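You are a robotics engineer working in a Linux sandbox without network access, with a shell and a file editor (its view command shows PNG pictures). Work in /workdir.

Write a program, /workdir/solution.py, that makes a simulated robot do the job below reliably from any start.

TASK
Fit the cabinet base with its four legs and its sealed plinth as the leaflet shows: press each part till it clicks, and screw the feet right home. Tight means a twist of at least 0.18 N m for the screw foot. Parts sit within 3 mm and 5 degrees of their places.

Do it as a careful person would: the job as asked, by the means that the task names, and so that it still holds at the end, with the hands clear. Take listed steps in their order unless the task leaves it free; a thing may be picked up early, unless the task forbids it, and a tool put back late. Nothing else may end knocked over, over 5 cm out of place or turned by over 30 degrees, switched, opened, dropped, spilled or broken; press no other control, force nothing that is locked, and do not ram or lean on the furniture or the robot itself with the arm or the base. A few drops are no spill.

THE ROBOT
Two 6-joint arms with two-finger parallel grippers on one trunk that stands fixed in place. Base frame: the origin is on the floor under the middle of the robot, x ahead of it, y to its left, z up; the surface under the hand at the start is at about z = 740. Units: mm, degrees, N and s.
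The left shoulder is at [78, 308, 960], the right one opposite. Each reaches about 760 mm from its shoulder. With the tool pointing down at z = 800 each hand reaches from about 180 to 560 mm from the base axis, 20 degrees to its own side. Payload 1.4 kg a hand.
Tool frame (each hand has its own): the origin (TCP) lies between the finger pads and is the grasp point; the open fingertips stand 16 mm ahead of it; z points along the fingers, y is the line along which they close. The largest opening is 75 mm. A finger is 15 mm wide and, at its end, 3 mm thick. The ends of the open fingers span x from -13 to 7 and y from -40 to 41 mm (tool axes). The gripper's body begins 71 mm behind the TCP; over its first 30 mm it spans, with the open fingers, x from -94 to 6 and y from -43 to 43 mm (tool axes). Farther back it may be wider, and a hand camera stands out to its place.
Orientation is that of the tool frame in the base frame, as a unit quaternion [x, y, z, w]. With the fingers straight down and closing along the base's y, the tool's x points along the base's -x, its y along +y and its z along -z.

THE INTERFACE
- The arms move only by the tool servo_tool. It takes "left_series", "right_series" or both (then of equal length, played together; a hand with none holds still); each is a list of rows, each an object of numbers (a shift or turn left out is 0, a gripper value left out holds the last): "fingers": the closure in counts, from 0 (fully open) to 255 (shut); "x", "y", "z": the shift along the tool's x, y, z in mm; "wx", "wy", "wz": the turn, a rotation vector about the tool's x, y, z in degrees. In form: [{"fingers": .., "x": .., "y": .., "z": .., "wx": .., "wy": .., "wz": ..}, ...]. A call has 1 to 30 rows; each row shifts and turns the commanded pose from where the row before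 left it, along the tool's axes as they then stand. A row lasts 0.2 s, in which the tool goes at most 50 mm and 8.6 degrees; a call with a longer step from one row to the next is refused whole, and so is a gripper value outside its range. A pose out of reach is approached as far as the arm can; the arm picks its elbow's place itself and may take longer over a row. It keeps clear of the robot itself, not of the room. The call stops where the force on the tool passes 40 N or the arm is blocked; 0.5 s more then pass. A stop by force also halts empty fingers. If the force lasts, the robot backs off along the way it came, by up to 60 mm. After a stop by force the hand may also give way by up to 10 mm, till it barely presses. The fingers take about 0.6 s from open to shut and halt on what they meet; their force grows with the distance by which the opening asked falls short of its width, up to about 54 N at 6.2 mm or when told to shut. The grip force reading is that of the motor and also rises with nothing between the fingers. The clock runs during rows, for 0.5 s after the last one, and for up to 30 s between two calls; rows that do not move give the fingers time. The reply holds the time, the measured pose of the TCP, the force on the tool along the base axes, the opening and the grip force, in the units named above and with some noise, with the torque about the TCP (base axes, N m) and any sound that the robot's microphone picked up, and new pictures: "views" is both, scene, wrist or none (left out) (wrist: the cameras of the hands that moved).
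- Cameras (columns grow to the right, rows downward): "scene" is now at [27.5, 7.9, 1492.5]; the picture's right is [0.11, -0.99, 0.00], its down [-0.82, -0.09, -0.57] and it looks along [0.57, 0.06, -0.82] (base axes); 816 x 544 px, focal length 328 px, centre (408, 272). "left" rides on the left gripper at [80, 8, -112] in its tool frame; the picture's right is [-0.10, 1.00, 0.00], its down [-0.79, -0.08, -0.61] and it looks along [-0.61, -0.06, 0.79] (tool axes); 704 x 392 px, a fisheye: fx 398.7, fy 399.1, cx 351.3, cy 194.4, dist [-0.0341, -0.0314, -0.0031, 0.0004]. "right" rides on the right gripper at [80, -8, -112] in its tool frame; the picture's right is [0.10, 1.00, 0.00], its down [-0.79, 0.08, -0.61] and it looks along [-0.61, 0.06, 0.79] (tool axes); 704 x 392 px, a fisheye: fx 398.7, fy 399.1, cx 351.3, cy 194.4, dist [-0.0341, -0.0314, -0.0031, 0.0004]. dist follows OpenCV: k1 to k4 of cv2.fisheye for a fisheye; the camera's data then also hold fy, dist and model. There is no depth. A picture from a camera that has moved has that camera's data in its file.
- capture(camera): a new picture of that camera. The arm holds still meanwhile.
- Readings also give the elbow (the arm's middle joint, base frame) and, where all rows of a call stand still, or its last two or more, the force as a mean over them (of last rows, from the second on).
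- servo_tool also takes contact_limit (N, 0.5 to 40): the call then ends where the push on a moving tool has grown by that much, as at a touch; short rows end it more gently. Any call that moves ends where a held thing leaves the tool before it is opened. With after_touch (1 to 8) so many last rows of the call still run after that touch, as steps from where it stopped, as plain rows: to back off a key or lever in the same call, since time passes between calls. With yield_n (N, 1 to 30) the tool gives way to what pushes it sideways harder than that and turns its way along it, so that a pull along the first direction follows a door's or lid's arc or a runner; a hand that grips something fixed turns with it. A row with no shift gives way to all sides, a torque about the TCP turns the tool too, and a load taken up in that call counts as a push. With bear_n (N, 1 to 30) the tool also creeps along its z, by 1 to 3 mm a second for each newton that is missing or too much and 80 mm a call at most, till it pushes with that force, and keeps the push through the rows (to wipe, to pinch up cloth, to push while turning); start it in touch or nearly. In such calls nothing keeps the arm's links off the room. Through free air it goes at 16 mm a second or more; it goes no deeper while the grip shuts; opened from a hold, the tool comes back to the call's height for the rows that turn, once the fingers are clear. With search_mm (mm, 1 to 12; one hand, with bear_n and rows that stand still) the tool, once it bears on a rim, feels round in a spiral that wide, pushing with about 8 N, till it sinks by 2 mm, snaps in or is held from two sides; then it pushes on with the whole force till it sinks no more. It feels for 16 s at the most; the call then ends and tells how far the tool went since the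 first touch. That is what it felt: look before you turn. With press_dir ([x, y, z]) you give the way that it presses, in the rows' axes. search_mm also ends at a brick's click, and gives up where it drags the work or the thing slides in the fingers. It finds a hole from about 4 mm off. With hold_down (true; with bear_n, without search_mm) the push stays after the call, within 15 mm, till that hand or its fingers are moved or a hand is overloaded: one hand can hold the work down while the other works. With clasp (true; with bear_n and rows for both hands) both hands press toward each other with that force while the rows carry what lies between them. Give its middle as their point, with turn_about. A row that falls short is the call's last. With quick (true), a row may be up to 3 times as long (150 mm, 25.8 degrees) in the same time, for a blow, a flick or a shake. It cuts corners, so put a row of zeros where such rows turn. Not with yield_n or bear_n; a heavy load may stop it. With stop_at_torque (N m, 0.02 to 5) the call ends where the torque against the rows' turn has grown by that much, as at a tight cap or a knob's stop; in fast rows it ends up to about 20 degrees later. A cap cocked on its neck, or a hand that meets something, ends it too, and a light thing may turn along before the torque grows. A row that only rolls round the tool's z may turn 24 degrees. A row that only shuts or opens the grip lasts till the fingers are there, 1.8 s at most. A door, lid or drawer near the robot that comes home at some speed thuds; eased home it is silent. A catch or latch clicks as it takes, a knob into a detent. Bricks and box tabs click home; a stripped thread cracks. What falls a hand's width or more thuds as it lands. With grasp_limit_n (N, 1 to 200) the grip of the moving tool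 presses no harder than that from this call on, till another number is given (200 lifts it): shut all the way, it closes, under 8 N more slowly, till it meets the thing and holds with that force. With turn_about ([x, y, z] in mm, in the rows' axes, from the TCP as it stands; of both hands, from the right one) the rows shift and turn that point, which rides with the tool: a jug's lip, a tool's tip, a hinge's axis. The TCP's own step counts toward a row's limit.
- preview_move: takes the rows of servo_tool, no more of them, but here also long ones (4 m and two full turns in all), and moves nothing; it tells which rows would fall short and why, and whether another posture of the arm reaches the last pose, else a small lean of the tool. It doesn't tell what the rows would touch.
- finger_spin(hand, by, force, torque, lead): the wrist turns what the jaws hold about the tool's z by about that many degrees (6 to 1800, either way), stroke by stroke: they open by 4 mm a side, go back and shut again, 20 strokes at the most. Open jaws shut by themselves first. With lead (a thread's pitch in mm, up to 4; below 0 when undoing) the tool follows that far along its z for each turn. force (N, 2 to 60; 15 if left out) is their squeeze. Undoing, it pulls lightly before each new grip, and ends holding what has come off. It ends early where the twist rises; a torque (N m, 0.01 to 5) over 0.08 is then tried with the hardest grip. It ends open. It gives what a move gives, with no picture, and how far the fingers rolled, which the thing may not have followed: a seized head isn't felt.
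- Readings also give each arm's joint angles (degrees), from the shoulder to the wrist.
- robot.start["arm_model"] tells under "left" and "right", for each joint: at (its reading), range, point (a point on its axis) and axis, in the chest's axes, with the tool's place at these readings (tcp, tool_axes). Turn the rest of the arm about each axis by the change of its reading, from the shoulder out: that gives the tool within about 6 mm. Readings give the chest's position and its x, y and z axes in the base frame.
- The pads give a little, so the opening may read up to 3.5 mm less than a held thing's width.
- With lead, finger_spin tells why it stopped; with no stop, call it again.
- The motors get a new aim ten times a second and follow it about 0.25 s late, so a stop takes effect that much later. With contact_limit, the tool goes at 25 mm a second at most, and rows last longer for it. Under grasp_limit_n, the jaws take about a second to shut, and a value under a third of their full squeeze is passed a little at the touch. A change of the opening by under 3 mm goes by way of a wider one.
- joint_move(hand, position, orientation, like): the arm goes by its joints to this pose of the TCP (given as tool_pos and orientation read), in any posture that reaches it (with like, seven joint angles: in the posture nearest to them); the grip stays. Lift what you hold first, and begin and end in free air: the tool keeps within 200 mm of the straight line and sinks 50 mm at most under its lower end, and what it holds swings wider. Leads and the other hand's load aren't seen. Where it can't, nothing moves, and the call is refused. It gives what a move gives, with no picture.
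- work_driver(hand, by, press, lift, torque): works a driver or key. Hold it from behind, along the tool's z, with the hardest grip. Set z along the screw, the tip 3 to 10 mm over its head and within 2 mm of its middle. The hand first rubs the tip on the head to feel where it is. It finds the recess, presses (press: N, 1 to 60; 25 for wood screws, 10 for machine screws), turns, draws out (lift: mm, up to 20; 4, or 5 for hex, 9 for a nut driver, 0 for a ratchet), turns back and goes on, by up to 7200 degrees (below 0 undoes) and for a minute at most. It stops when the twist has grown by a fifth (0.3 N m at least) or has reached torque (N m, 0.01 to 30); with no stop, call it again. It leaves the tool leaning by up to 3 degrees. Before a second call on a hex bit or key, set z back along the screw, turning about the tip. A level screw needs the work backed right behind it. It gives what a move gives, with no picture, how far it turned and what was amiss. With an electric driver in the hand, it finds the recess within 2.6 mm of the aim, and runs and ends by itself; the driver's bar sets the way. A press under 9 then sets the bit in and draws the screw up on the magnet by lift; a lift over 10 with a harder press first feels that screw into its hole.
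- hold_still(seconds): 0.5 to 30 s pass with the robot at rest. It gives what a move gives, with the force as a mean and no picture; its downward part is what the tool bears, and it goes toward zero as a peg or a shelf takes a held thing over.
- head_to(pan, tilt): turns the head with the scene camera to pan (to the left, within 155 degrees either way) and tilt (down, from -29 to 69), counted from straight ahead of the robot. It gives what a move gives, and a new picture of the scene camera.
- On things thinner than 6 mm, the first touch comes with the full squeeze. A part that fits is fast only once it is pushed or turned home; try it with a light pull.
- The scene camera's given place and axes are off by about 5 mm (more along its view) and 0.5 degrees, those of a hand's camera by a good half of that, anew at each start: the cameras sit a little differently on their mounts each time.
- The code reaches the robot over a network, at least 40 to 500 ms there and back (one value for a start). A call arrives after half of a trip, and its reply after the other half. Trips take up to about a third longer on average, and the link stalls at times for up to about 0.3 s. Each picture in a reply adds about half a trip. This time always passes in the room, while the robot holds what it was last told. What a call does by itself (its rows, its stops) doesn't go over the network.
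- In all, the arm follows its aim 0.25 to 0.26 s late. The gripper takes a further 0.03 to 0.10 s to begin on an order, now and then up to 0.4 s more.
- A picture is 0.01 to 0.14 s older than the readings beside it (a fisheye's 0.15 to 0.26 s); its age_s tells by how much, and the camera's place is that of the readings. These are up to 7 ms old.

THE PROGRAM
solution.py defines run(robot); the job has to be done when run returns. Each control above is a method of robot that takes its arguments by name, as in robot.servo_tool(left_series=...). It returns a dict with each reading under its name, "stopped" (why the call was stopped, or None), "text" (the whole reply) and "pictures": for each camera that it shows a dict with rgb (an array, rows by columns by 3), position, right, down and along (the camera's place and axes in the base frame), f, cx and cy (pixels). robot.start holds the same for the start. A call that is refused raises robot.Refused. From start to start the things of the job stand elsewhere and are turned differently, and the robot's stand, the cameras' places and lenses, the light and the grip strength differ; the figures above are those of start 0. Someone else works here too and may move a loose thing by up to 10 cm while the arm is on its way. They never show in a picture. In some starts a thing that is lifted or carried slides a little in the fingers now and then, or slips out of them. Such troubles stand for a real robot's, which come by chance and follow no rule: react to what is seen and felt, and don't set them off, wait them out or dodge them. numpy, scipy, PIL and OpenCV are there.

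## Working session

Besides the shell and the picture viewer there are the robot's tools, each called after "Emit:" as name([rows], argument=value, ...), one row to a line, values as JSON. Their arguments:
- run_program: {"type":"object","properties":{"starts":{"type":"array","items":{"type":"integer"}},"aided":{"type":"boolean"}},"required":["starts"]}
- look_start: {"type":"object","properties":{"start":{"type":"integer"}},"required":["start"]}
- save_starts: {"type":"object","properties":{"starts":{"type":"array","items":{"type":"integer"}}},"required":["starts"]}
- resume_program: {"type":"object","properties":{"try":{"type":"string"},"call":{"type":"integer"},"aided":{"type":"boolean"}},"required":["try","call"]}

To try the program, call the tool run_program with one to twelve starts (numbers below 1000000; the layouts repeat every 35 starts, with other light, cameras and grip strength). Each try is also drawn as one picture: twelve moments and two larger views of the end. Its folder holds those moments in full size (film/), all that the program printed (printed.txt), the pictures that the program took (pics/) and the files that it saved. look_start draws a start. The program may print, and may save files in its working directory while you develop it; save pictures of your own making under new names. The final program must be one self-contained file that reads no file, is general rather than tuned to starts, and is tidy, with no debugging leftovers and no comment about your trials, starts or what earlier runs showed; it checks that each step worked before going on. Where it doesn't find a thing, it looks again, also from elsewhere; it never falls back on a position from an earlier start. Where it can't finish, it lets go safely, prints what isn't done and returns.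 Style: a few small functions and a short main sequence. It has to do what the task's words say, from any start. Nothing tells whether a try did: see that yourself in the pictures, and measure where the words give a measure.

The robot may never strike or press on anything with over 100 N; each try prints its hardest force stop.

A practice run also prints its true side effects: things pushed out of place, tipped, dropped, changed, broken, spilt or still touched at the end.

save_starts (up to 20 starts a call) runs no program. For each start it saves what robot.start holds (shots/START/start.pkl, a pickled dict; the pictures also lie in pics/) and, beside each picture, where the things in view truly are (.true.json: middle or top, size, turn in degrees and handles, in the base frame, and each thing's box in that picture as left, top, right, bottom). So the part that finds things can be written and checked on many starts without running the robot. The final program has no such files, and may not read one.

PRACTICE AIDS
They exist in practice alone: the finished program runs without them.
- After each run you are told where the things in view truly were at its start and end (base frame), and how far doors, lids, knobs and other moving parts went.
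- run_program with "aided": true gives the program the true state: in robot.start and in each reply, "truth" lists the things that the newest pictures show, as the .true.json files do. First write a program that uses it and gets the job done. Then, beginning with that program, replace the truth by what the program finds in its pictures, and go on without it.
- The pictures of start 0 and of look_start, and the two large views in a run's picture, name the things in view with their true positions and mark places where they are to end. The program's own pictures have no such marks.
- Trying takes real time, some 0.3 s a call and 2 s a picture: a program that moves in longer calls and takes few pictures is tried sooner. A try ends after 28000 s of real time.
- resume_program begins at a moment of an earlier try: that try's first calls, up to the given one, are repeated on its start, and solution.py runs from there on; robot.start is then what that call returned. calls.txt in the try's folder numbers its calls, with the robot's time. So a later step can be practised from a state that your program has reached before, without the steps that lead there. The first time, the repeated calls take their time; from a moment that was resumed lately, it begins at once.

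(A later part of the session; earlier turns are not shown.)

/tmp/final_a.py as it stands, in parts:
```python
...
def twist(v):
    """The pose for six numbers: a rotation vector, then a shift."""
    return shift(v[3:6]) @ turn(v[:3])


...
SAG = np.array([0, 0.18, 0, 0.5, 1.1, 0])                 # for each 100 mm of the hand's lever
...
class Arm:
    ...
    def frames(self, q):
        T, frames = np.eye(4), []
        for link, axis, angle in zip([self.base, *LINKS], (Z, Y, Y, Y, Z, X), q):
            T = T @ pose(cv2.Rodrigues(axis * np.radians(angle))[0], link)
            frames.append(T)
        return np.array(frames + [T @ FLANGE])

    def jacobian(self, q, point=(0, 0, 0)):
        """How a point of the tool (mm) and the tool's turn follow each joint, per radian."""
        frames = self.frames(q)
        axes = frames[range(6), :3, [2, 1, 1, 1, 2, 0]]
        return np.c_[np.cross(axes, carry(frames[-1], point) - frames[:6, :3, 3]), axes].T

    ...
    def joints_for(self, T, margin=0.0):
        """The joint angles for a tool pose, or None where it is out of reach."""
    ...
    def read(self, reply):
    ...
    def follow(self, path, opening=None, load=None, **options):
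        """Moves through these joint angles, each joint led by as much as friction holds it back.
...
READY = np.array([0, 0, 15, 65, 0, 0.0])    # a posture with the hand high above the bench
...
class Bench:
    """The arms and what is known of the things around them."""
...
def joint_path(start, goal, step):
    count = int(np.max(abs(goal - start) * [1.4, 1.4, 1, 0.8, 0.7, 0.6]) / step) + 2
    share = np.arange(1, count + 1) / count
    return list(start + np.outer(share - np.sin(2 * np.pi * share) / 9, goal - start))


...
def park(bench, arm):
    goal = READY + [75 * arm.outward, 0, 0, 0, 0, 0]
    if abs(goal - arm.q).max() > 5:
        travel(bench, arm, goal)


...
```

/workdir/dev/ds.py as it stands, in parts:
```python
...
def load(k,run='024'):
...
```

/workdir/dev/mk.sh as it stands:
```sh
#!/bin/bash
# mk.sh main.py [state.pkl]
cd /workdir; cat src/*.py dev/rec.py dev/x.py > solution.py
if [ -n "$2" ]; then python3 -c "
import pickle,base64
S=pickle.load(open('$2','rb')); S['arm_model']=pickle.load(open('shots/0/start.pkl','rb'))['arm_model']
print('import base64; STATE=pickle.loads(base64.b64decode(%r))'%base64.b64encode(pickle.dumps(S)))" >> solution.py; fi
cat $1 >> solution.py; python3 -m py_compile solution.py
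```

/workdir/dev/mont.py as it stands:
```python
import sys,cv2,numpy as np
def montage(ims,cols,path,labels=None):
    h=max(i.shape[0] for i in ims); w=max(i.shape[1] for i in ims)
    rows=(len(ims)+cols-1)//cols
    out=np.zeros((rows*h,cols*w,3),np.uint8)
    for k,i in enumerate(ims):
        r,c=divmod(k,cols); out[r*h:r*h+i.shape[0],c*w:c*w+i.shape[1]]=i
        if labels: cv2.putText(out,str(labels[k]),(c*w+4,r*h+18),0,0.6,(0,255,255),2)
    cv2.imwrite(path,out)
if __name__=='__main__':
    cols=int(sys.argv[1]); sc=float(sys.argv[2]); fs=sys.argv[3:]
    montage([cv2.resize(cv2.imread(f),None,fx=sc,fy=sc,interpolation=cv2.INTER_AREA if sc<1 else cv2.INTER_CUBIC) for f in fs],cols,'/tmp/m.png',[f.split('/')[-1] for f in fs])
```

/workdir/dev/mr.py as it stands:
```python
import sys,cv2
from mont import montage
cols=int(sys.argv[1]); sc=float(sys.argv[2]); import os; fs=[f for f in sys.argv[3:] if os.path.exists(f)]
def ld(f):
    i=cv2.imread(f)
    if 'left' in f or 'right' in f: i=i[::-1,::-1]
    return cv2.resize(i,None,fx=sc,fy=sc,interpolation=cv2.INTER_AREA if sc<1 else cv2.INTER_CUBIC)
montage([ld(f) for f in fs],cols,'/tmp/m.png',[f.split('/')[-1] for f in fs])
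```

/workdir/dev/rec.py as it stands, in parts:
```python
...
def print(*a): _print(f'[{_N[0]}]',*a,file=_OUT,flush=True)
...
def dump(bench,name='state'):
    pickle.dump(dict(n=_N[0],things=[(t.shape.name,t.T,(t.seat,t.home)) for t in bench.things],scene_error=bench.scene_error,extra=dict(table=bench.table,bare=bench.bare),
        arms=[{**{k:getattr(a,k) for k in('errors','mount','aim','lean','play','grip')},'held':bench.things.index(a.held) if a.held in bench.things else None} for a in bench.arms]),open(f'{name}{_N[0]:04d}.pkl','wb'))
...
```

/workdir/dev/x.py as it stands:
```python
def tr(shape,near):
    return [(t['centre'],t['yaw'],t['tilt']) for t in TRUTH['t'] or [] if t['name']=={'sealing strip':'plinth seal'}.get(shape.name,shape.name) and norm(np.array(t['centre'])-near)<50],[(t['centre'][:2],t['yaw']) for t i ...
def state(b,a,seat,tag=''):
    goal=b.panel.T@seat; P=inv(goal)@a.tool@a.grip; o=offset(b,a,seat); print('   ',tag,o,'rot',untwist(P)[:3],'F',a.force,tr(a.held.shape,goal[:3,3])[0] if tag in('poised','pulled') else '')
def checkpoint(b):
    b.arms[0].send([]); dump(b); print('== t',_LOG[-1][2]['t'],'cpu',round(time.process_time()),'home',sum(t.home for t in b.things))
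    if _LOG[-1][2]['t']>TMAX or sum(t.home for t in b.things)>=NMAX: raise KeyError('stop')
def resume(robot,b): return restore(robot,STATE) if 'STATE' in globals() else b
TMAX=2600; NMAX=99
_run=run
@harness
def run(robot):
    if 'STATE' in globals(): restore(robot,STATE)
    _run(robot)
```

```bash
cd /workdir/dev; cat > t92.py <<'E'
from lib import *
import types
st=pickle.load(open('/workdir/shots/0/start.pkl','rb'))
b=Bench(types.SimpleNamespace(start=st))
L,V=pickle.load(open('/workdir/runs/033_start112/log.pkl','rb')); a=b.arms[0]
for i in range(368,378):
    n,k,r=L[i]
    if n=='servo_tool':
        a.read(r); print(i+1,a.q,a.jacobian(a.q).T@np.r_[a.force,a.torque*1000]/1000)
# all free-air readings with joint 4 high
out=[]
for d in sorted(glob.glob('/workdir/runs/02[5-9]_*')+glob.glob('/workdir/runs/03[013]_*')):
    ss=sorted(glob.glob(d+'/state*.pkl'))
    if not ss or not os.path.exists(d+'/log.pkl'): continue
    S=pickle.load(open(ss[0],'rb')); L,V=pickle.load(open(d+'/log.pkl','rb'))
    for a,A in zip(b.arms,S['arms']):
        for i,(n,k,r) in enumerate(L):
            if n=='servo_tool' and len(k.get(a.side+'_series',[]))>6 and r[a.side+'_grip_width']>65:
                a.read(r); q=a.q+A['errors'][0]
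                if q[3]>76:
                    tau=a.jacobian(a.q).T@np.r_[a.force,a.torque*1000]/1000
                    out.append((abs(tau[3]),d[-12:],i+1,a.side,q.round(1),tau.round(2)))
print(len(out))
for o in sorted(out,key=lambda o:-o[0])[:14]: print(*o[1:])
print()
seen=set()
for o in sorted(out,key=lambda o:-o[4][3]):
    if (o[1],o[3]) not in seen and abs(o[4][5])>40 and len(seen)<16: seen.add((o[1],o[3])); print(*o[1:])
E
python t92.py; ls ../runs/033_start112/film
```

```text
370 [-32.09  20.69   7.09  18.5  -14.8   17.5 ] [-0.23  0.52  0.38  0.1  -0.05  0.  ]
371 [-36.1   54.4  -49.99  77.72  13.9  -96.1 ] [-0.2   0.76  0.68  0.33 -0.1   0.05]
373 [-36.13  51.96 -44.22  74.1   13.79 -96.  ] [ 0.01 -2.75 -2.52 -1.31 -0.01 -0.21]
374 [-36.13  52.   -43.9   74.    13.69 -95.9 ] [-0.09 -4.9  -3.65 -1.27 -0.14 -0.23]
375 [-36.17  51.83 -43.19  77.39  13.41 -95.9 ] [-0.31 -4.13 -2.7  -0.63 -0.17 -0.11]
376 [-36.17  51.82 -43.16  77.34  13.41 -95.89] [ 0.01 -4.21 -2.61 -0.44 -0.03 -0.05]
377 [73.39 -0.49  7.16 71.25  5.   -0.5 ] [-0.04  0.13 -0.07 -0.16 -0.07 -0.  ]
378 [73.47 -0.5   7.18 71.19  4.98 -0.41] [-0.15 -0.07 -0.45 -0.3  -0.03  0.  ]
862
/029_start51 271 left [ -2.6  54.3 -42.8  77.  -25.2  86.7] [-0.44  0.94  1.91  1.76 -0.03 -0.28]
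/029_start42 437 left [-35.8  52.5 -41.6  80.6  14.4 -96.2] [0.37 1.53 2.2  1.76 0.08 0.32]
/031_start48 392 left [-20.   54.5 -49.5  80.4  14.3 -72.4] [-0.16  0.62  1.55  1.69 -0.05  0.33]
/026_start29 1069 left [ -22.9   51.3  -44.3   87.6   13.9 -106.9] [0.58 0.78 1.72 1.69 0.21 0.3 ]
s/026_start4 328 right [  5.9  45.9 -33.2  77.6  -4.7  96. ] [ 0.12  1.    1.98  1.64 -0.06 -0.31]
/026_start28 1239 right [ -4.   54.4 -43.2  76.8 -24.9  85.4] [-0.43  0.97  1.78  1.62 -0.05 -0.33]
/029_start42 446 left [-35.6  52.3 -40.8  79.4  14.3 -96.1] [0.27 1.43 2.03 1.59 0.12 0.28]
s/026_start6 23 left [-44.6  48.8 -42.7  77.5  15.4 110.1] [ 0.66  1.26  1.97  1.58 -0.16 -0.31]
/030_start69 429 right [ 41.   52.4 -39.4  78.3  15.5 -97.6] [-0.24  0.95  1.78  1.57 -0.04  0.3 ]
/028_start34 11 left [-53.3  50.3 -46.7  79.9   0.5 -19.9] [0.23 0.92 1.67 1.56 0.11 0.11]
/027_start34 75 right [ 16.7  49.8 -36.2  79.2 -34.5  52.9] [-1.07  0.68  1.7   1.53 -0.13 -0.26]
/029_start51 1050 right [ 37.1  53.4 -39.7  79.6 -24.   97.3] [-0.32  0.96  1.75  1.49 -0.01 -0.27]
/026_start29 1097 left [ -22.4   50.4  -33.3   77.3   13.5 -106.7] [0.18 1.02 1.8  1.47 0.16 0.29]
s/025_start1 193 left [ -0.8  56.2 -45.4  79.5  14.9  89.1] [ 0.38  0.87  1.61  1.46 -0.19 -0.29]

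/026_start29 1069 left [ -22.9   51.3  -44.3   87.6   13.9 -106.9] [0.58 0.78 1.72 1.69 0.21 0.3 ]
/030_start69 404 right [ 41.   55.6 -50.7  87.5  15.8 -98.3] [-0.17  0.94  1.26  1.06 -0.05  0.21]
s/026_start6 488 left [ -22.2   49.2  -42.2   87.4   14.1 -108.8] [0.08 1.02 1.54 1.25 0.03 0.24]
/026_start22 19 left [-28.7  43.3 -36.7  86.7 -25.7  91. ] [ 0.33  0.84  1.07  0.68  0.22 -0.14]
/025_start22 19 left [-28.8  43.4 -36.3  86.6 -25.8  90.9] [ 0.32  0.85  1.08  0.69  0.21 -0.14]
/029_start42 19 left [-13.7  36.  -25.2  86.5 -34.5  52.2] [-0.55  0.66  0.89  0.47 -0.03 -0.08]
/030_start38 1082 right [-52.7  34.7  -5.8  86.5   7.2 -84.9] [-0.02  0.02 -0.82 -0.86 -0.04 -0.15]
033_start112 19 left [-14.2  35.9 -25.1  86.1 -34.3  51.6] [-0.54  0.82  1.22  0.73  0.07 -0.11]
/029_start61 6 left [-52.7  47.3 -40.7  85.7   5.2 -82. ] [-0.04  0.52  0.91  0.74  0.    0.1 ]
/030_start57 7 left [ -39.7   51.1  -47.5   85.7  -15.7 -100.9] [-0.11  0.05  0.11  0.11 -0.01  0.01]
/028_start28 82 right [ 40.4  31.4   2.5  85.5  -8.2 -74.7] [ 0.25 -0.06 -0.73 -0.57 -0.02 -0.07]
/031_start39 46 right [ 15.6  35.4 -32.6  85.4  15.2 105.7] [ 0.17  0.58  1.17  0.92 -0.25 -0.2 ]
/027_start27 28 right [  41.1   35.   -30.8   85.3  -15.6 -111.7] [-0.39 -0.1   0.6   0.73 -0.03  0.17]
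/027_start31 7 left [-44.7  47.9 -42.1  85.1   3.6 -74.7] [-0.29  0.3   0.85  0.86  0.02  0.14]
/027_start28 88 right [28.2 34.  -3.2 85.  -5.1 90.3] [-0.13 -0.11 -0.68 -0.55  0.01  0.04]
/026_start10 22 left [-43.8  43.8 -34.9  84.9  -6.6 108.2] [ 0.    0.92  1.04  0.62 -0.06 -0.12]
00_0s.png
01_58s.png
02_104s.png
03_163s.png
04_276s.png
05_362s.png
06_503s.png
07_601s.png
08_710s.png
09_800s.png
10_939s.png
11_1155s.png
```

```bash
cd /workdir/dev; cat > t93.py <<'E'
from lib import *
import types
st=pickle.load(open('/workdir/shots/0/start.pkl','rb'))
b=Bench(types.SimpleNamespace(start=st))
for a in b.arms: a.errors[1]=-SAG
out=[]
for d in sorted(glob.glob('/workdir/runs/02[6-9]_*')+glob.glob('/workdir/runs/03[013]_*')):
    ss=sorted(glob.glob(d+'/state*.pkl'))
    if not ss or not os.path.exists(d+'/log.pkl'): continue
    S=pickle.load(open(ss[0],'rb')); L,V=pickle.load(open(d+'/log.pkl','rb'))
    for a,A in zip(b.arms,S['arms']):
        prev=None
        for i,(n,k,r) in enumerate(L):
            if n!='servo_tool': continue
            rows=k.get(a.side+'_series',[])
            if prev and len(rows)>6 and r[a.side+'_grip_width']>65 and prev[a.side+'_grip_width']>50 and r[a.side+'_joint angles'][4]>68:
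                a.read(prev); cmd=a.frames(a.q)[-1]; q0=a.q
                for row in rows: cmd=cmd@twist([row.get(x,0) for x in('wx','wy','wz','x','y','z')])
                a.read(r); q=a.joints_for(cmd,-20)
                if q is not None: out.append((abs(q-a.q)[3],d[-12:],i+1,a.side,a.q.round(1),A['errors'][0][3].round(1),(q-a.q).round(1),len(rows),q0.round(0)))
            prev=r
pickle.dump(out,open('/tmp/o.pkl','wb'))
print(len(out))
for o in sorted(out,key=lambda o:-o[0])[:30]: print(*o[1:])
E
python t93.py
```

```text
1663
/029_start49 521 right [ 41.2  70.3 -73.1  85.9  13.9 -20. ] -1.4 [ -4.4 -18.7  44.  -39.8  -0.7  89.7] 26 [-15.  63. -65.  87.  21. -20.]
/026_start13 8 left [-51.6  41.1 -30.9  74.7  25.  -80.5] -1.0 [-0.1  3.  -4.   2.9  0.2  0.3] 12 [-18.  22.  10.  35. -19. -86.]
/026_start29 1069 left [ -23.    51.3  -44.7   87.4   14.  -110.1] 0.2 [-0.1  2.2 -5.3  2.9  0.  -0.7] 27 [75. -1. 15. 65. -0.  0.]
/031_start39 7 left [-32.3  30.  -28.6  71.3 -24.1 -69.4] 0.1 [ 0.6 -0.5 -2.8  2.8 -0.8  1.3] 9 [ -54.   37.  -16.   47.   14. -110.]
/026_start28 72 left [ -8.2  56.3 -40.9  68.8  34.2 -40. ] 2.4 [-0.2  2.2 -3.   2.7  0.2 -0.4] 13 [ 24.  35.  -5.  40. -23. -70.]
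/026_start29 468 right [ 45.8  52.  -31.6  80.  -26.3 -15.8] -1.4 [ 0.6  1.7 -4.1  2.7  0.8  0.4] 23 [-30.  45. -35.  55.   5. -87.]
/028_start28 23 left [-45.5  48.9 -41.9  77.7  14.8 105.1] 2.3 [ 0.8  2.6 -3.   2.4 -1.1  0.1] 10 [-50.  22.  10.  38.  22.  77.]
/030_start66 710 right [-68.1  35.3  -9.8  69.2  14.9  78.6] -2.4 [-0.5 -0.2 -1.4  2.4  0.5 -1.3] 13 [-28.  44. -17.  54. -33. 109.]
/030_start66 59 left [ 14.3  52.3 -43.7  80.4  -4.  104.6] 2.4 [ 0.1  1.9 -3.6  2.3 -0.2 -0.2] 11 [ 40.  50. -30.  42.   5.  70.]
/030_start86 13 left [-64.9  53.6 -42.7  80.3  29.2  28.4] -0.4 [-0.1  2.3 -3.7  2.2 -0.3  0.3] 19 [-20.  -6.  30.  45. -29.  10.]
/026_start20 18 left [-53.3  45.8 -36.6  77.8  15.4  96.7] -2.1 [ 0.5  2.9 -3.6  2.2 -1.4  0.3] 9 [-61.  14.   8.  51.  24.  66.]
/031_start60 422 right [  5.9  60.9 -48.1  69.8  59.2 -78.7] -1.8 [ 0.2  0.6  2.5 -2.2 -0.6  0.6] 23 [ 23.  36. -15.  35. -18.  23.]
/026_start28 23 left [-45.6  48.8 -41.8  77.7  14.8 105. ] 2.4 [ 0.8  2.4 -2.8  2.2 -1.1  0.2] 10 [-50.  22.  10.  37.  22.  77.]
/031_start60 875 right [-26.5  10.6  12.8  70.   -6.3  93.6] -1.8 [ 0.  -1.4 -0.6  2.2 -0.2  0.4] 11 [ -4.  42. -26.  48. -22.  75.]
/026_start25 1125 left [  11.5   53.2  -45.4   80.9    5.2 -106.3] 2.3 [ 0.2  2.7 -2.5  2.1 -0.4 -0.1] 13 [ -1.  15.  29.  18.  23. -77.]
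/027_start23 20 left [-53.2  46.9 -38.4  78.6  15.4  97.4] 1.0 [ 0.5  2.8 -3.2  2.1  0.   0.3] 14 [-19.   6.  28.  32. -27.  90.]
/029_start42 428 left [-36.   53.6 -48.6  78.   13.8 -95.9] 6.0 [-0.5  1.5  0.6  2.1  0.3 -1. ] 20 [-33.  21.   8.  16. -11.  11.]
/030_start64 880 right [-46.4  22.8   2.6  70.8  15.1  73.5] -1.5 [-1.  -1.2 -0.4  2.   0.3 -0.7] 13 [-27.  53. -44.  48.   9.  30.]
/031_start44 10 left [-45.1  42.6 -32.5  73.9   1.3 -15.5] -2.3 [ 0.4  2.4 -2.9  2.  -1.   0.4] 11 [-53.   3.  23.  40.  10. -21.]
/030_start86 30 right [  42.    24.7  -15.    74.5  -14.5 -108.7] -0.8 [ 0.1  1.5 -2.4  2.  -1.1  1. ] 13 [  -0.    5.   30.   43.   33. -111.]
/030_start87 740 right [-50.6  16.7  15.4  68.7  27.8   9.8] -0.2 [-1.  -0.9 -0.1  2.   0.4 -1.8] 14 [-21.  38. -20.  48.  -8.  95.]
/026_start25 516 right [ 35.6  50.7 -32.   71.3 -26.8   6.1] -2.1 [ 0.1  0.9 -1.6  2.  -0.3  1.1] 10 [ 15.  36.  -8.  46.  17. -42.]
/026_start29 673 right [-46.5  36.4 -12.3  71.7  14.9  73.1] -1.4 [-0.9 -0.2 -1.8  2.   0.8 -1.4] 9 [-29.  40.  -9.  33. -22.  80.]
/030_start69 404 right [  41.7   55.9  -51.2   84.8   13.  -101.7] 2.7 [ 0.  -2.   4.  -2.  -0.1 -0.2] 9 [ 22.  45. -37.  80.  11. -85.]
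/030_start57 15 left [-49.8  41.5 -30.9  73.4  -0.8  10.5] 4.3 [ 0.2  2.6 -2.9  2.  -0.5  0.4] 12 [-32.  -0.  35.  30. -25.  -2.]
/026_start28 13 left [-21.   52.1 -43.2  79.4 -25.8  10.2] 2.4 [ 0.8 -1.5  3.8 -2.  -1.4  0. ] 13 [-56.  28. -12.  66.  25.   5.]
/031_start73 1027 left [ 29.   21.1  11.1  71.   -7.4 -32.7] -0.1 [ 0.5 -0.4 -0.7  2.   0.3  1. ] 12 [ -9.  26.   7.  32.   9. -98.]
/031_start39 229 left [-17.4  22.9  18.5  76.4  -7.6 -75.1] 0.1 [ 0.5 -1.7  0.3  2.  -1.   1. ] 16 [-38.  51. -31.  44.  26. -90.]
/026_start10 56 left [  1.9  53.8 -42.4  74.1  26.4 -90. ] 3.3 [ 0.6  2.  -2.5  2.   0.3  0.2] 10 [-23.  25.   8.  51.  26. -84.]
/026_start25 1199 right [-30.9  38.3 -14.3  69.5  13.9  89.5] -2.1 [-0.2 -1.3 -0.8  1.9 -0.3 -1.1] 9 [ -6.  53. -38.  56. -15. 110.]/workdir/src/d_arm.py:105: RuntimeWarning: invalid value encountered in arccos
  lift = np.degrees(np.arccos((upper ** 2 + length ** 2 - fore ** 2) / (2 * upper * length)))
/workdir/src/d_arm.py:106: RuntimeWarning: invalid value encountered in arccos
  droop = np.degrees(np.arccos((fore ** 2 + length ** 2 - upper ** 2) / (2 * fore * length)))
```

```bash
cd /workdir; cat > dev/m12.py <<'E'
@harness
def run(robot):
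    b=Bench(robot); a=b.arms[0]
    for x in b.arms: park(b,x)
    g=np.array([-36.1,54,-48.8,80.2,13.8,-96.1])
    hi=g-[0,15,0,0,0,0]
    a.follow(joint_path(a.q,hi,7)); _print('hi',a.q-hi,a.aim-a.q,a.force,a.torque)
    for k in range(3):
        a.follow([hi]); _print('again',a.q-hi,a.aim-a.q,a.force,a.torque)
    for d in ([0,0,0,4,0,0],[0,0,0,-6,0,0],[0,0,0,-6,0,0],[0,0,0,-6,0,0],[0,0,0,0,0,0],[0,0,0,0,-14,90],[0,0,0,5,-14,90]):
        a.follow(joint_path(a.q,hi+d,7)); _print(d,a.q-hi-d,a.aim-a.q,a.force,a.torque)
    park(b,a); a.follow([READY+[75,0,0,0,0,0]]); a.follow([READY+[75,0,0,0,0,0]])
    a.follow(joint_path(a.q,hi,7)+joint_path(hi,g,7)); _print('g',a.q-g,a.aim-a.q,a.force,a.torque)
    for k in range(3):
        a.follow([g]); _print('again',a.q-g,a.aim-a.q,a.force,a.torque)
E
dev/mk.sh dev/m12.py
```

```text
(no output)
```

Emit:
run_program(starts=[112], aided=true)

```text
start 112: the program ran to its end; ended at 56 s after 23 calls; force stops 0; side effects: none; picture: runs/034_start112/film.png
truly, at the start (base frame, mm): cabinet base panel middle [426.0, -96.0, 749.0], turned -90.0 degrees; plinth clip middle [454.0, 154.0, 773.0], turned 63.0 degrees; plinth clip middle [470.0, -397.0, 773.0], turned -46.0 degrees; plinth board middle [436.0, -535.0, 792.0], turned -173.0 degrees; leg socket middle [583.0, 361.0, 757.0], turned -73.0 degrees; leg tube middle [306.0, 125.0, 786.0], turned -86.0 degrees; screw foot middle [671.0, 118.0, 759.0], turned 96.0 degrees; leg socket middle [310.0, -417.0, 771.0], turned -88.0 degrees; leg tube middle [307.0, -332.0, 786.0], turned -88.0 degrees; screw foot middle [637.0, -274.0, 759.0], turned -14.0 degrees; leg socket middle [488.0, 336.0, 757.0], turned -58.0 degrees; leg tube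 middle [386.0, 131.0, 786.0], turned -86.0 degrees; screw foot middle [716.0, 197.0, 759.0], turned 31.0 degrees; leg socket middle [390.0, -414.0, 771.0], turned -88.0 degrees; leg tube middle [386.0, -329.0, 786.0], turned -88.0 degrees; screw foot middle [613.0, -388.0, 760.0], turned 24.0 degrees
truly, at the end (base frame, mm): cabinet base panel middle [426.0, -96.0, 749.0], turned -90.0 degrees; plinth clip middle [454.0, 154.0, 773.0], turned 63.0 degrees; plinth clip middle [470.0, -397.0, 773.0], turned -46.0 degrees; plinth board middle [436.0, -535.0, 792.0], turned -173.0 degrees; leg socket middle [583.0, 361.0, 757.0], turned -73.0 degrees; leg tube middle [306.0, 125.0, 786.0], turned -86.0 degrees; screw foot middle [671.0, 118.0, 759.0], turned 96.0 degrees; leg socket middle [310.0, -417.0, 771.0], turned -88.0 degrees; leg tube middle [307.0, -332.0, 786.0], turned -88.0 degrees; screw foot middle [637.0, -274.0, 759.0], turned -14.0 degrees; leg socket middle [488.0, 336.0, 757.0], turned -58.0 degrees; leg tube middle [386.0, 131.0, 786.0], turned -86.0 degrees; screw foot middle [716.0, 197.0, 759.0], turned 31.0 degrees; leg socket middle [390.0, -414.0, 771.0], turned -88.0 degrees; leg tube middle [386.0, -329.0, 786.0], turned -88.0 degrees; screw foot middle [613.0, -388.0, 760.0], turned 24.0 degrees
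hi [ 0.1  0.2 -0.2 -0.4  0.  -0.1] [-0.4  0.6 -0.5  0.6  0.5 -0.4] [ 0.8 -0.6  0.8] [ 0.   0.  -0.1]
again [ 0.   0.3  1.1 -0.1  0.  -0.1] [-0.3 -0.6  0.1  0.5  0.5 -0.2] [ 1.2  0.  -0.4] [-0. -0. -0.]
again [-0.1 -0.1 -1.2 -0.4  0.1  0.1] [-0.3 -0.7 -0.1  0.6  0.4 -0.1] [ 0.   0.3 -0.2] [-0.  0.  0.]
again [-0.1 -0.1  1.  -0.3 -0.   0.1] [-0.3 -0.1  0.1  0.5  0.2 -0.5] [-3.3  2.7 -2.2] [-0.  -0.1  0. ]
[0, 0, 0, 4, 0, 0] [-0.1 -0.2  0.1 -3.9  0.1 -0. ] [-0.1  0.4 -0.6  3.5  0.4 -0.4] [ 1.3  0.9 -0.9] [-0.1 -0.2 -0. ]
[0, 0, 0, -6, 0, 0] [-0.1  0.2 -1.1  1.7  0.4 -0.2] [-0.1  0.6 -0.1 -1.3  0.  -0.4] [-3.4  1.6 -2.7] [ 0. -0.  0.]
[0, 0, 0, -6, 0, 0] [-0.2  0.1  1.   0.4 -0.4 -0.1] [ 0.  -0.6  0.1 -0.6 -0.3  0.2] [ 3.8 -1.8  2. ] [ 0. -0.  0.]
[0, 0, 0, -6, 0, 0] [ 0.  -0.6 -0.4  0.1 -0.1  0.1] [ 0.2 -0.5 -0.4 -0.5  0.5  0.4] [ 0.5 -0.5 -0.2] [ 0. -0.  0.]
[0, 0, 0, 0, 0, 0] [-0.   0.5  0.2 -0.4  0.2 -0. ] [0.3 0.5 0.5 0.6 0.4 0.2] [ 0.6 -1.6  0.4] [-0.1 -0.1 -0. ]
[0, 0, 0, 0, -14, 90] [ 0.2 -0.1 -0.9 -0.9  0.1 -0.2] [ 0.3 -0.7 -0.2  0.8 -0.5  0.5] [ 2.6 -1.4  1.7] [-0.  -0.1  0. ]
[0, 0, 0, 5, -14, 90] [-0.  -0.2  0.9 -5.1 -0.4  0.2] [-0.1 -0.4  0.2  4.6 -0.3  0.4] [ 1.2 -0.2 -1. ] [-0.2 -0.3  0. ]
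g [ 0.3 -0.1  0.4 -2.3  0.7  0.2] [-0.5  0.7 -0.7  1.8  0.2 -0.5] [-5.   3.3 -0.8] [-0.1 -0.1 -0. ]
again [ 0.1  0.3 -0.3 -2.3  0.2  0.1] [-0.4  0.6 -0.4  1.8 -0.6 -0.5] [ 0.3 -0.6 -0.3] [-0.1 -0.2  0. ]
again [-0.1 -0.1  1.2 -1.8  0.2 -0. ] [-0.3 -0.7  0.1  1.3 -0.5 -0.4] [-2.   1.4 -1.6] [-0.1 -0.2 -0. ]
again [-0.2 -0.6 -1.3 -2.4 -0.1  0. ] [-0.3 -0.3 -0.   1.9 -0.4 -0.4] [-6.3  4.5 -2.5] [-0.2 -0.3  0. ]
```

```bash
cd /workdir; ls runs/032_start115/pics | grep png | sort -n | sed 's/.png//; s/_left/l/; s/_right/r/; s/_scene/_SCENE/' | awk '$1+0>55' | tr '\n' ' '; grep -v -E 'servo_tool$|capture$' runs/032_start115/calls.txt | head; cat runs/032_start115/printed.txt
```

```text
057r 059r 062_SCENE 065_SCENE 066_SCENE 067l 070l 072l 075l 077l 080l 082l 085l 087l 090l 092r 095r 097r 100r 102r 104r 107r 109r 112r 114r 116r 119r 121r 125r 127l 130l 132l 134l 136l 139r 141r 143r 145r 148r 153l 160l 164l 166l 168l 175_SCENE 177l 186l 188l 190l 192l 203_SCENE 207r 219_SCENE 220_SCENE 221l 223l 225l 227r 229r 231r 233r 236r 240r 249_SCENE 251r 261r 269r 276r 278r 280r 282r 290_SCENE 293_SCENE 295r 301r 303r 306r 308r 311r 313r 321_SCENE 323r 331_SCENE 332_SCENE 333r 335r 337r 339l 341l 343l 345r 347r 349r 351r 353r 356r 358r 360r 362r 364r 366r 368r 370r 372r 376r 378r 382r 388r 396r 402r 406r 408r 415_SCENE 417r 423r 425r 427r 435_SCENE 439l 445l 447l 449l 457_SCENE 459l 465l 467l 469l 476_SCENE 479r 486r 489r 493r 495r 506r 507_SCENE 510l 518l 520l 522l 524l 534l 535_SCENE 538r 544r 546r 550r 552r 562_SCENE 564r 573r 581r 590r 598r 606r 619r 632_SCENE 634r 640r 643r 646r 648r 657_SCENE 660r 669r 679r 690r 699r 707r 724_SCENE 727l 734l 736l 738l 740l 747r 750l 751r 754l 755r 764_SCENE 767l 776l 785l 793l 802l 810l 822l 836_SCENE 838l 844l 846l 849l 856r 859l 860r 869_SCENE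 872l 881l 889l 897l 906l 914l 928_SCENE 931_SCENE 932r 934r 936r 938r 940r 943r 950l 953r 954l 958r 959l 961r 962l 970r 971l 976r 977l 983r 984l 988r 989l 990_SCENE 995_SCENE 996l 998l 1000l 1002l 1004l 1007l 1015r 1018l 1019r 1031l 1032r 1037l 1038r 1042l 1043r 1048l 1049r 1053l 1054r Setback: the leg socket is not where it was
Setback: the right arm was kept short of its aim
Setback: the leg tube is not where it was
The legs and the plinth are fitted.
```

```bash
cd /workdir/dev; P=../runs/032_start115/pics; python mr.py 3 0.72 $P/203_scene.png $P/207_right.png $P/219_scene.png $P/236_right.png $P/240_right.png $P/249_scene.png $P/321_scene.png $P/323_right.png $P/331_scene.png
```

```text
(no output)
```

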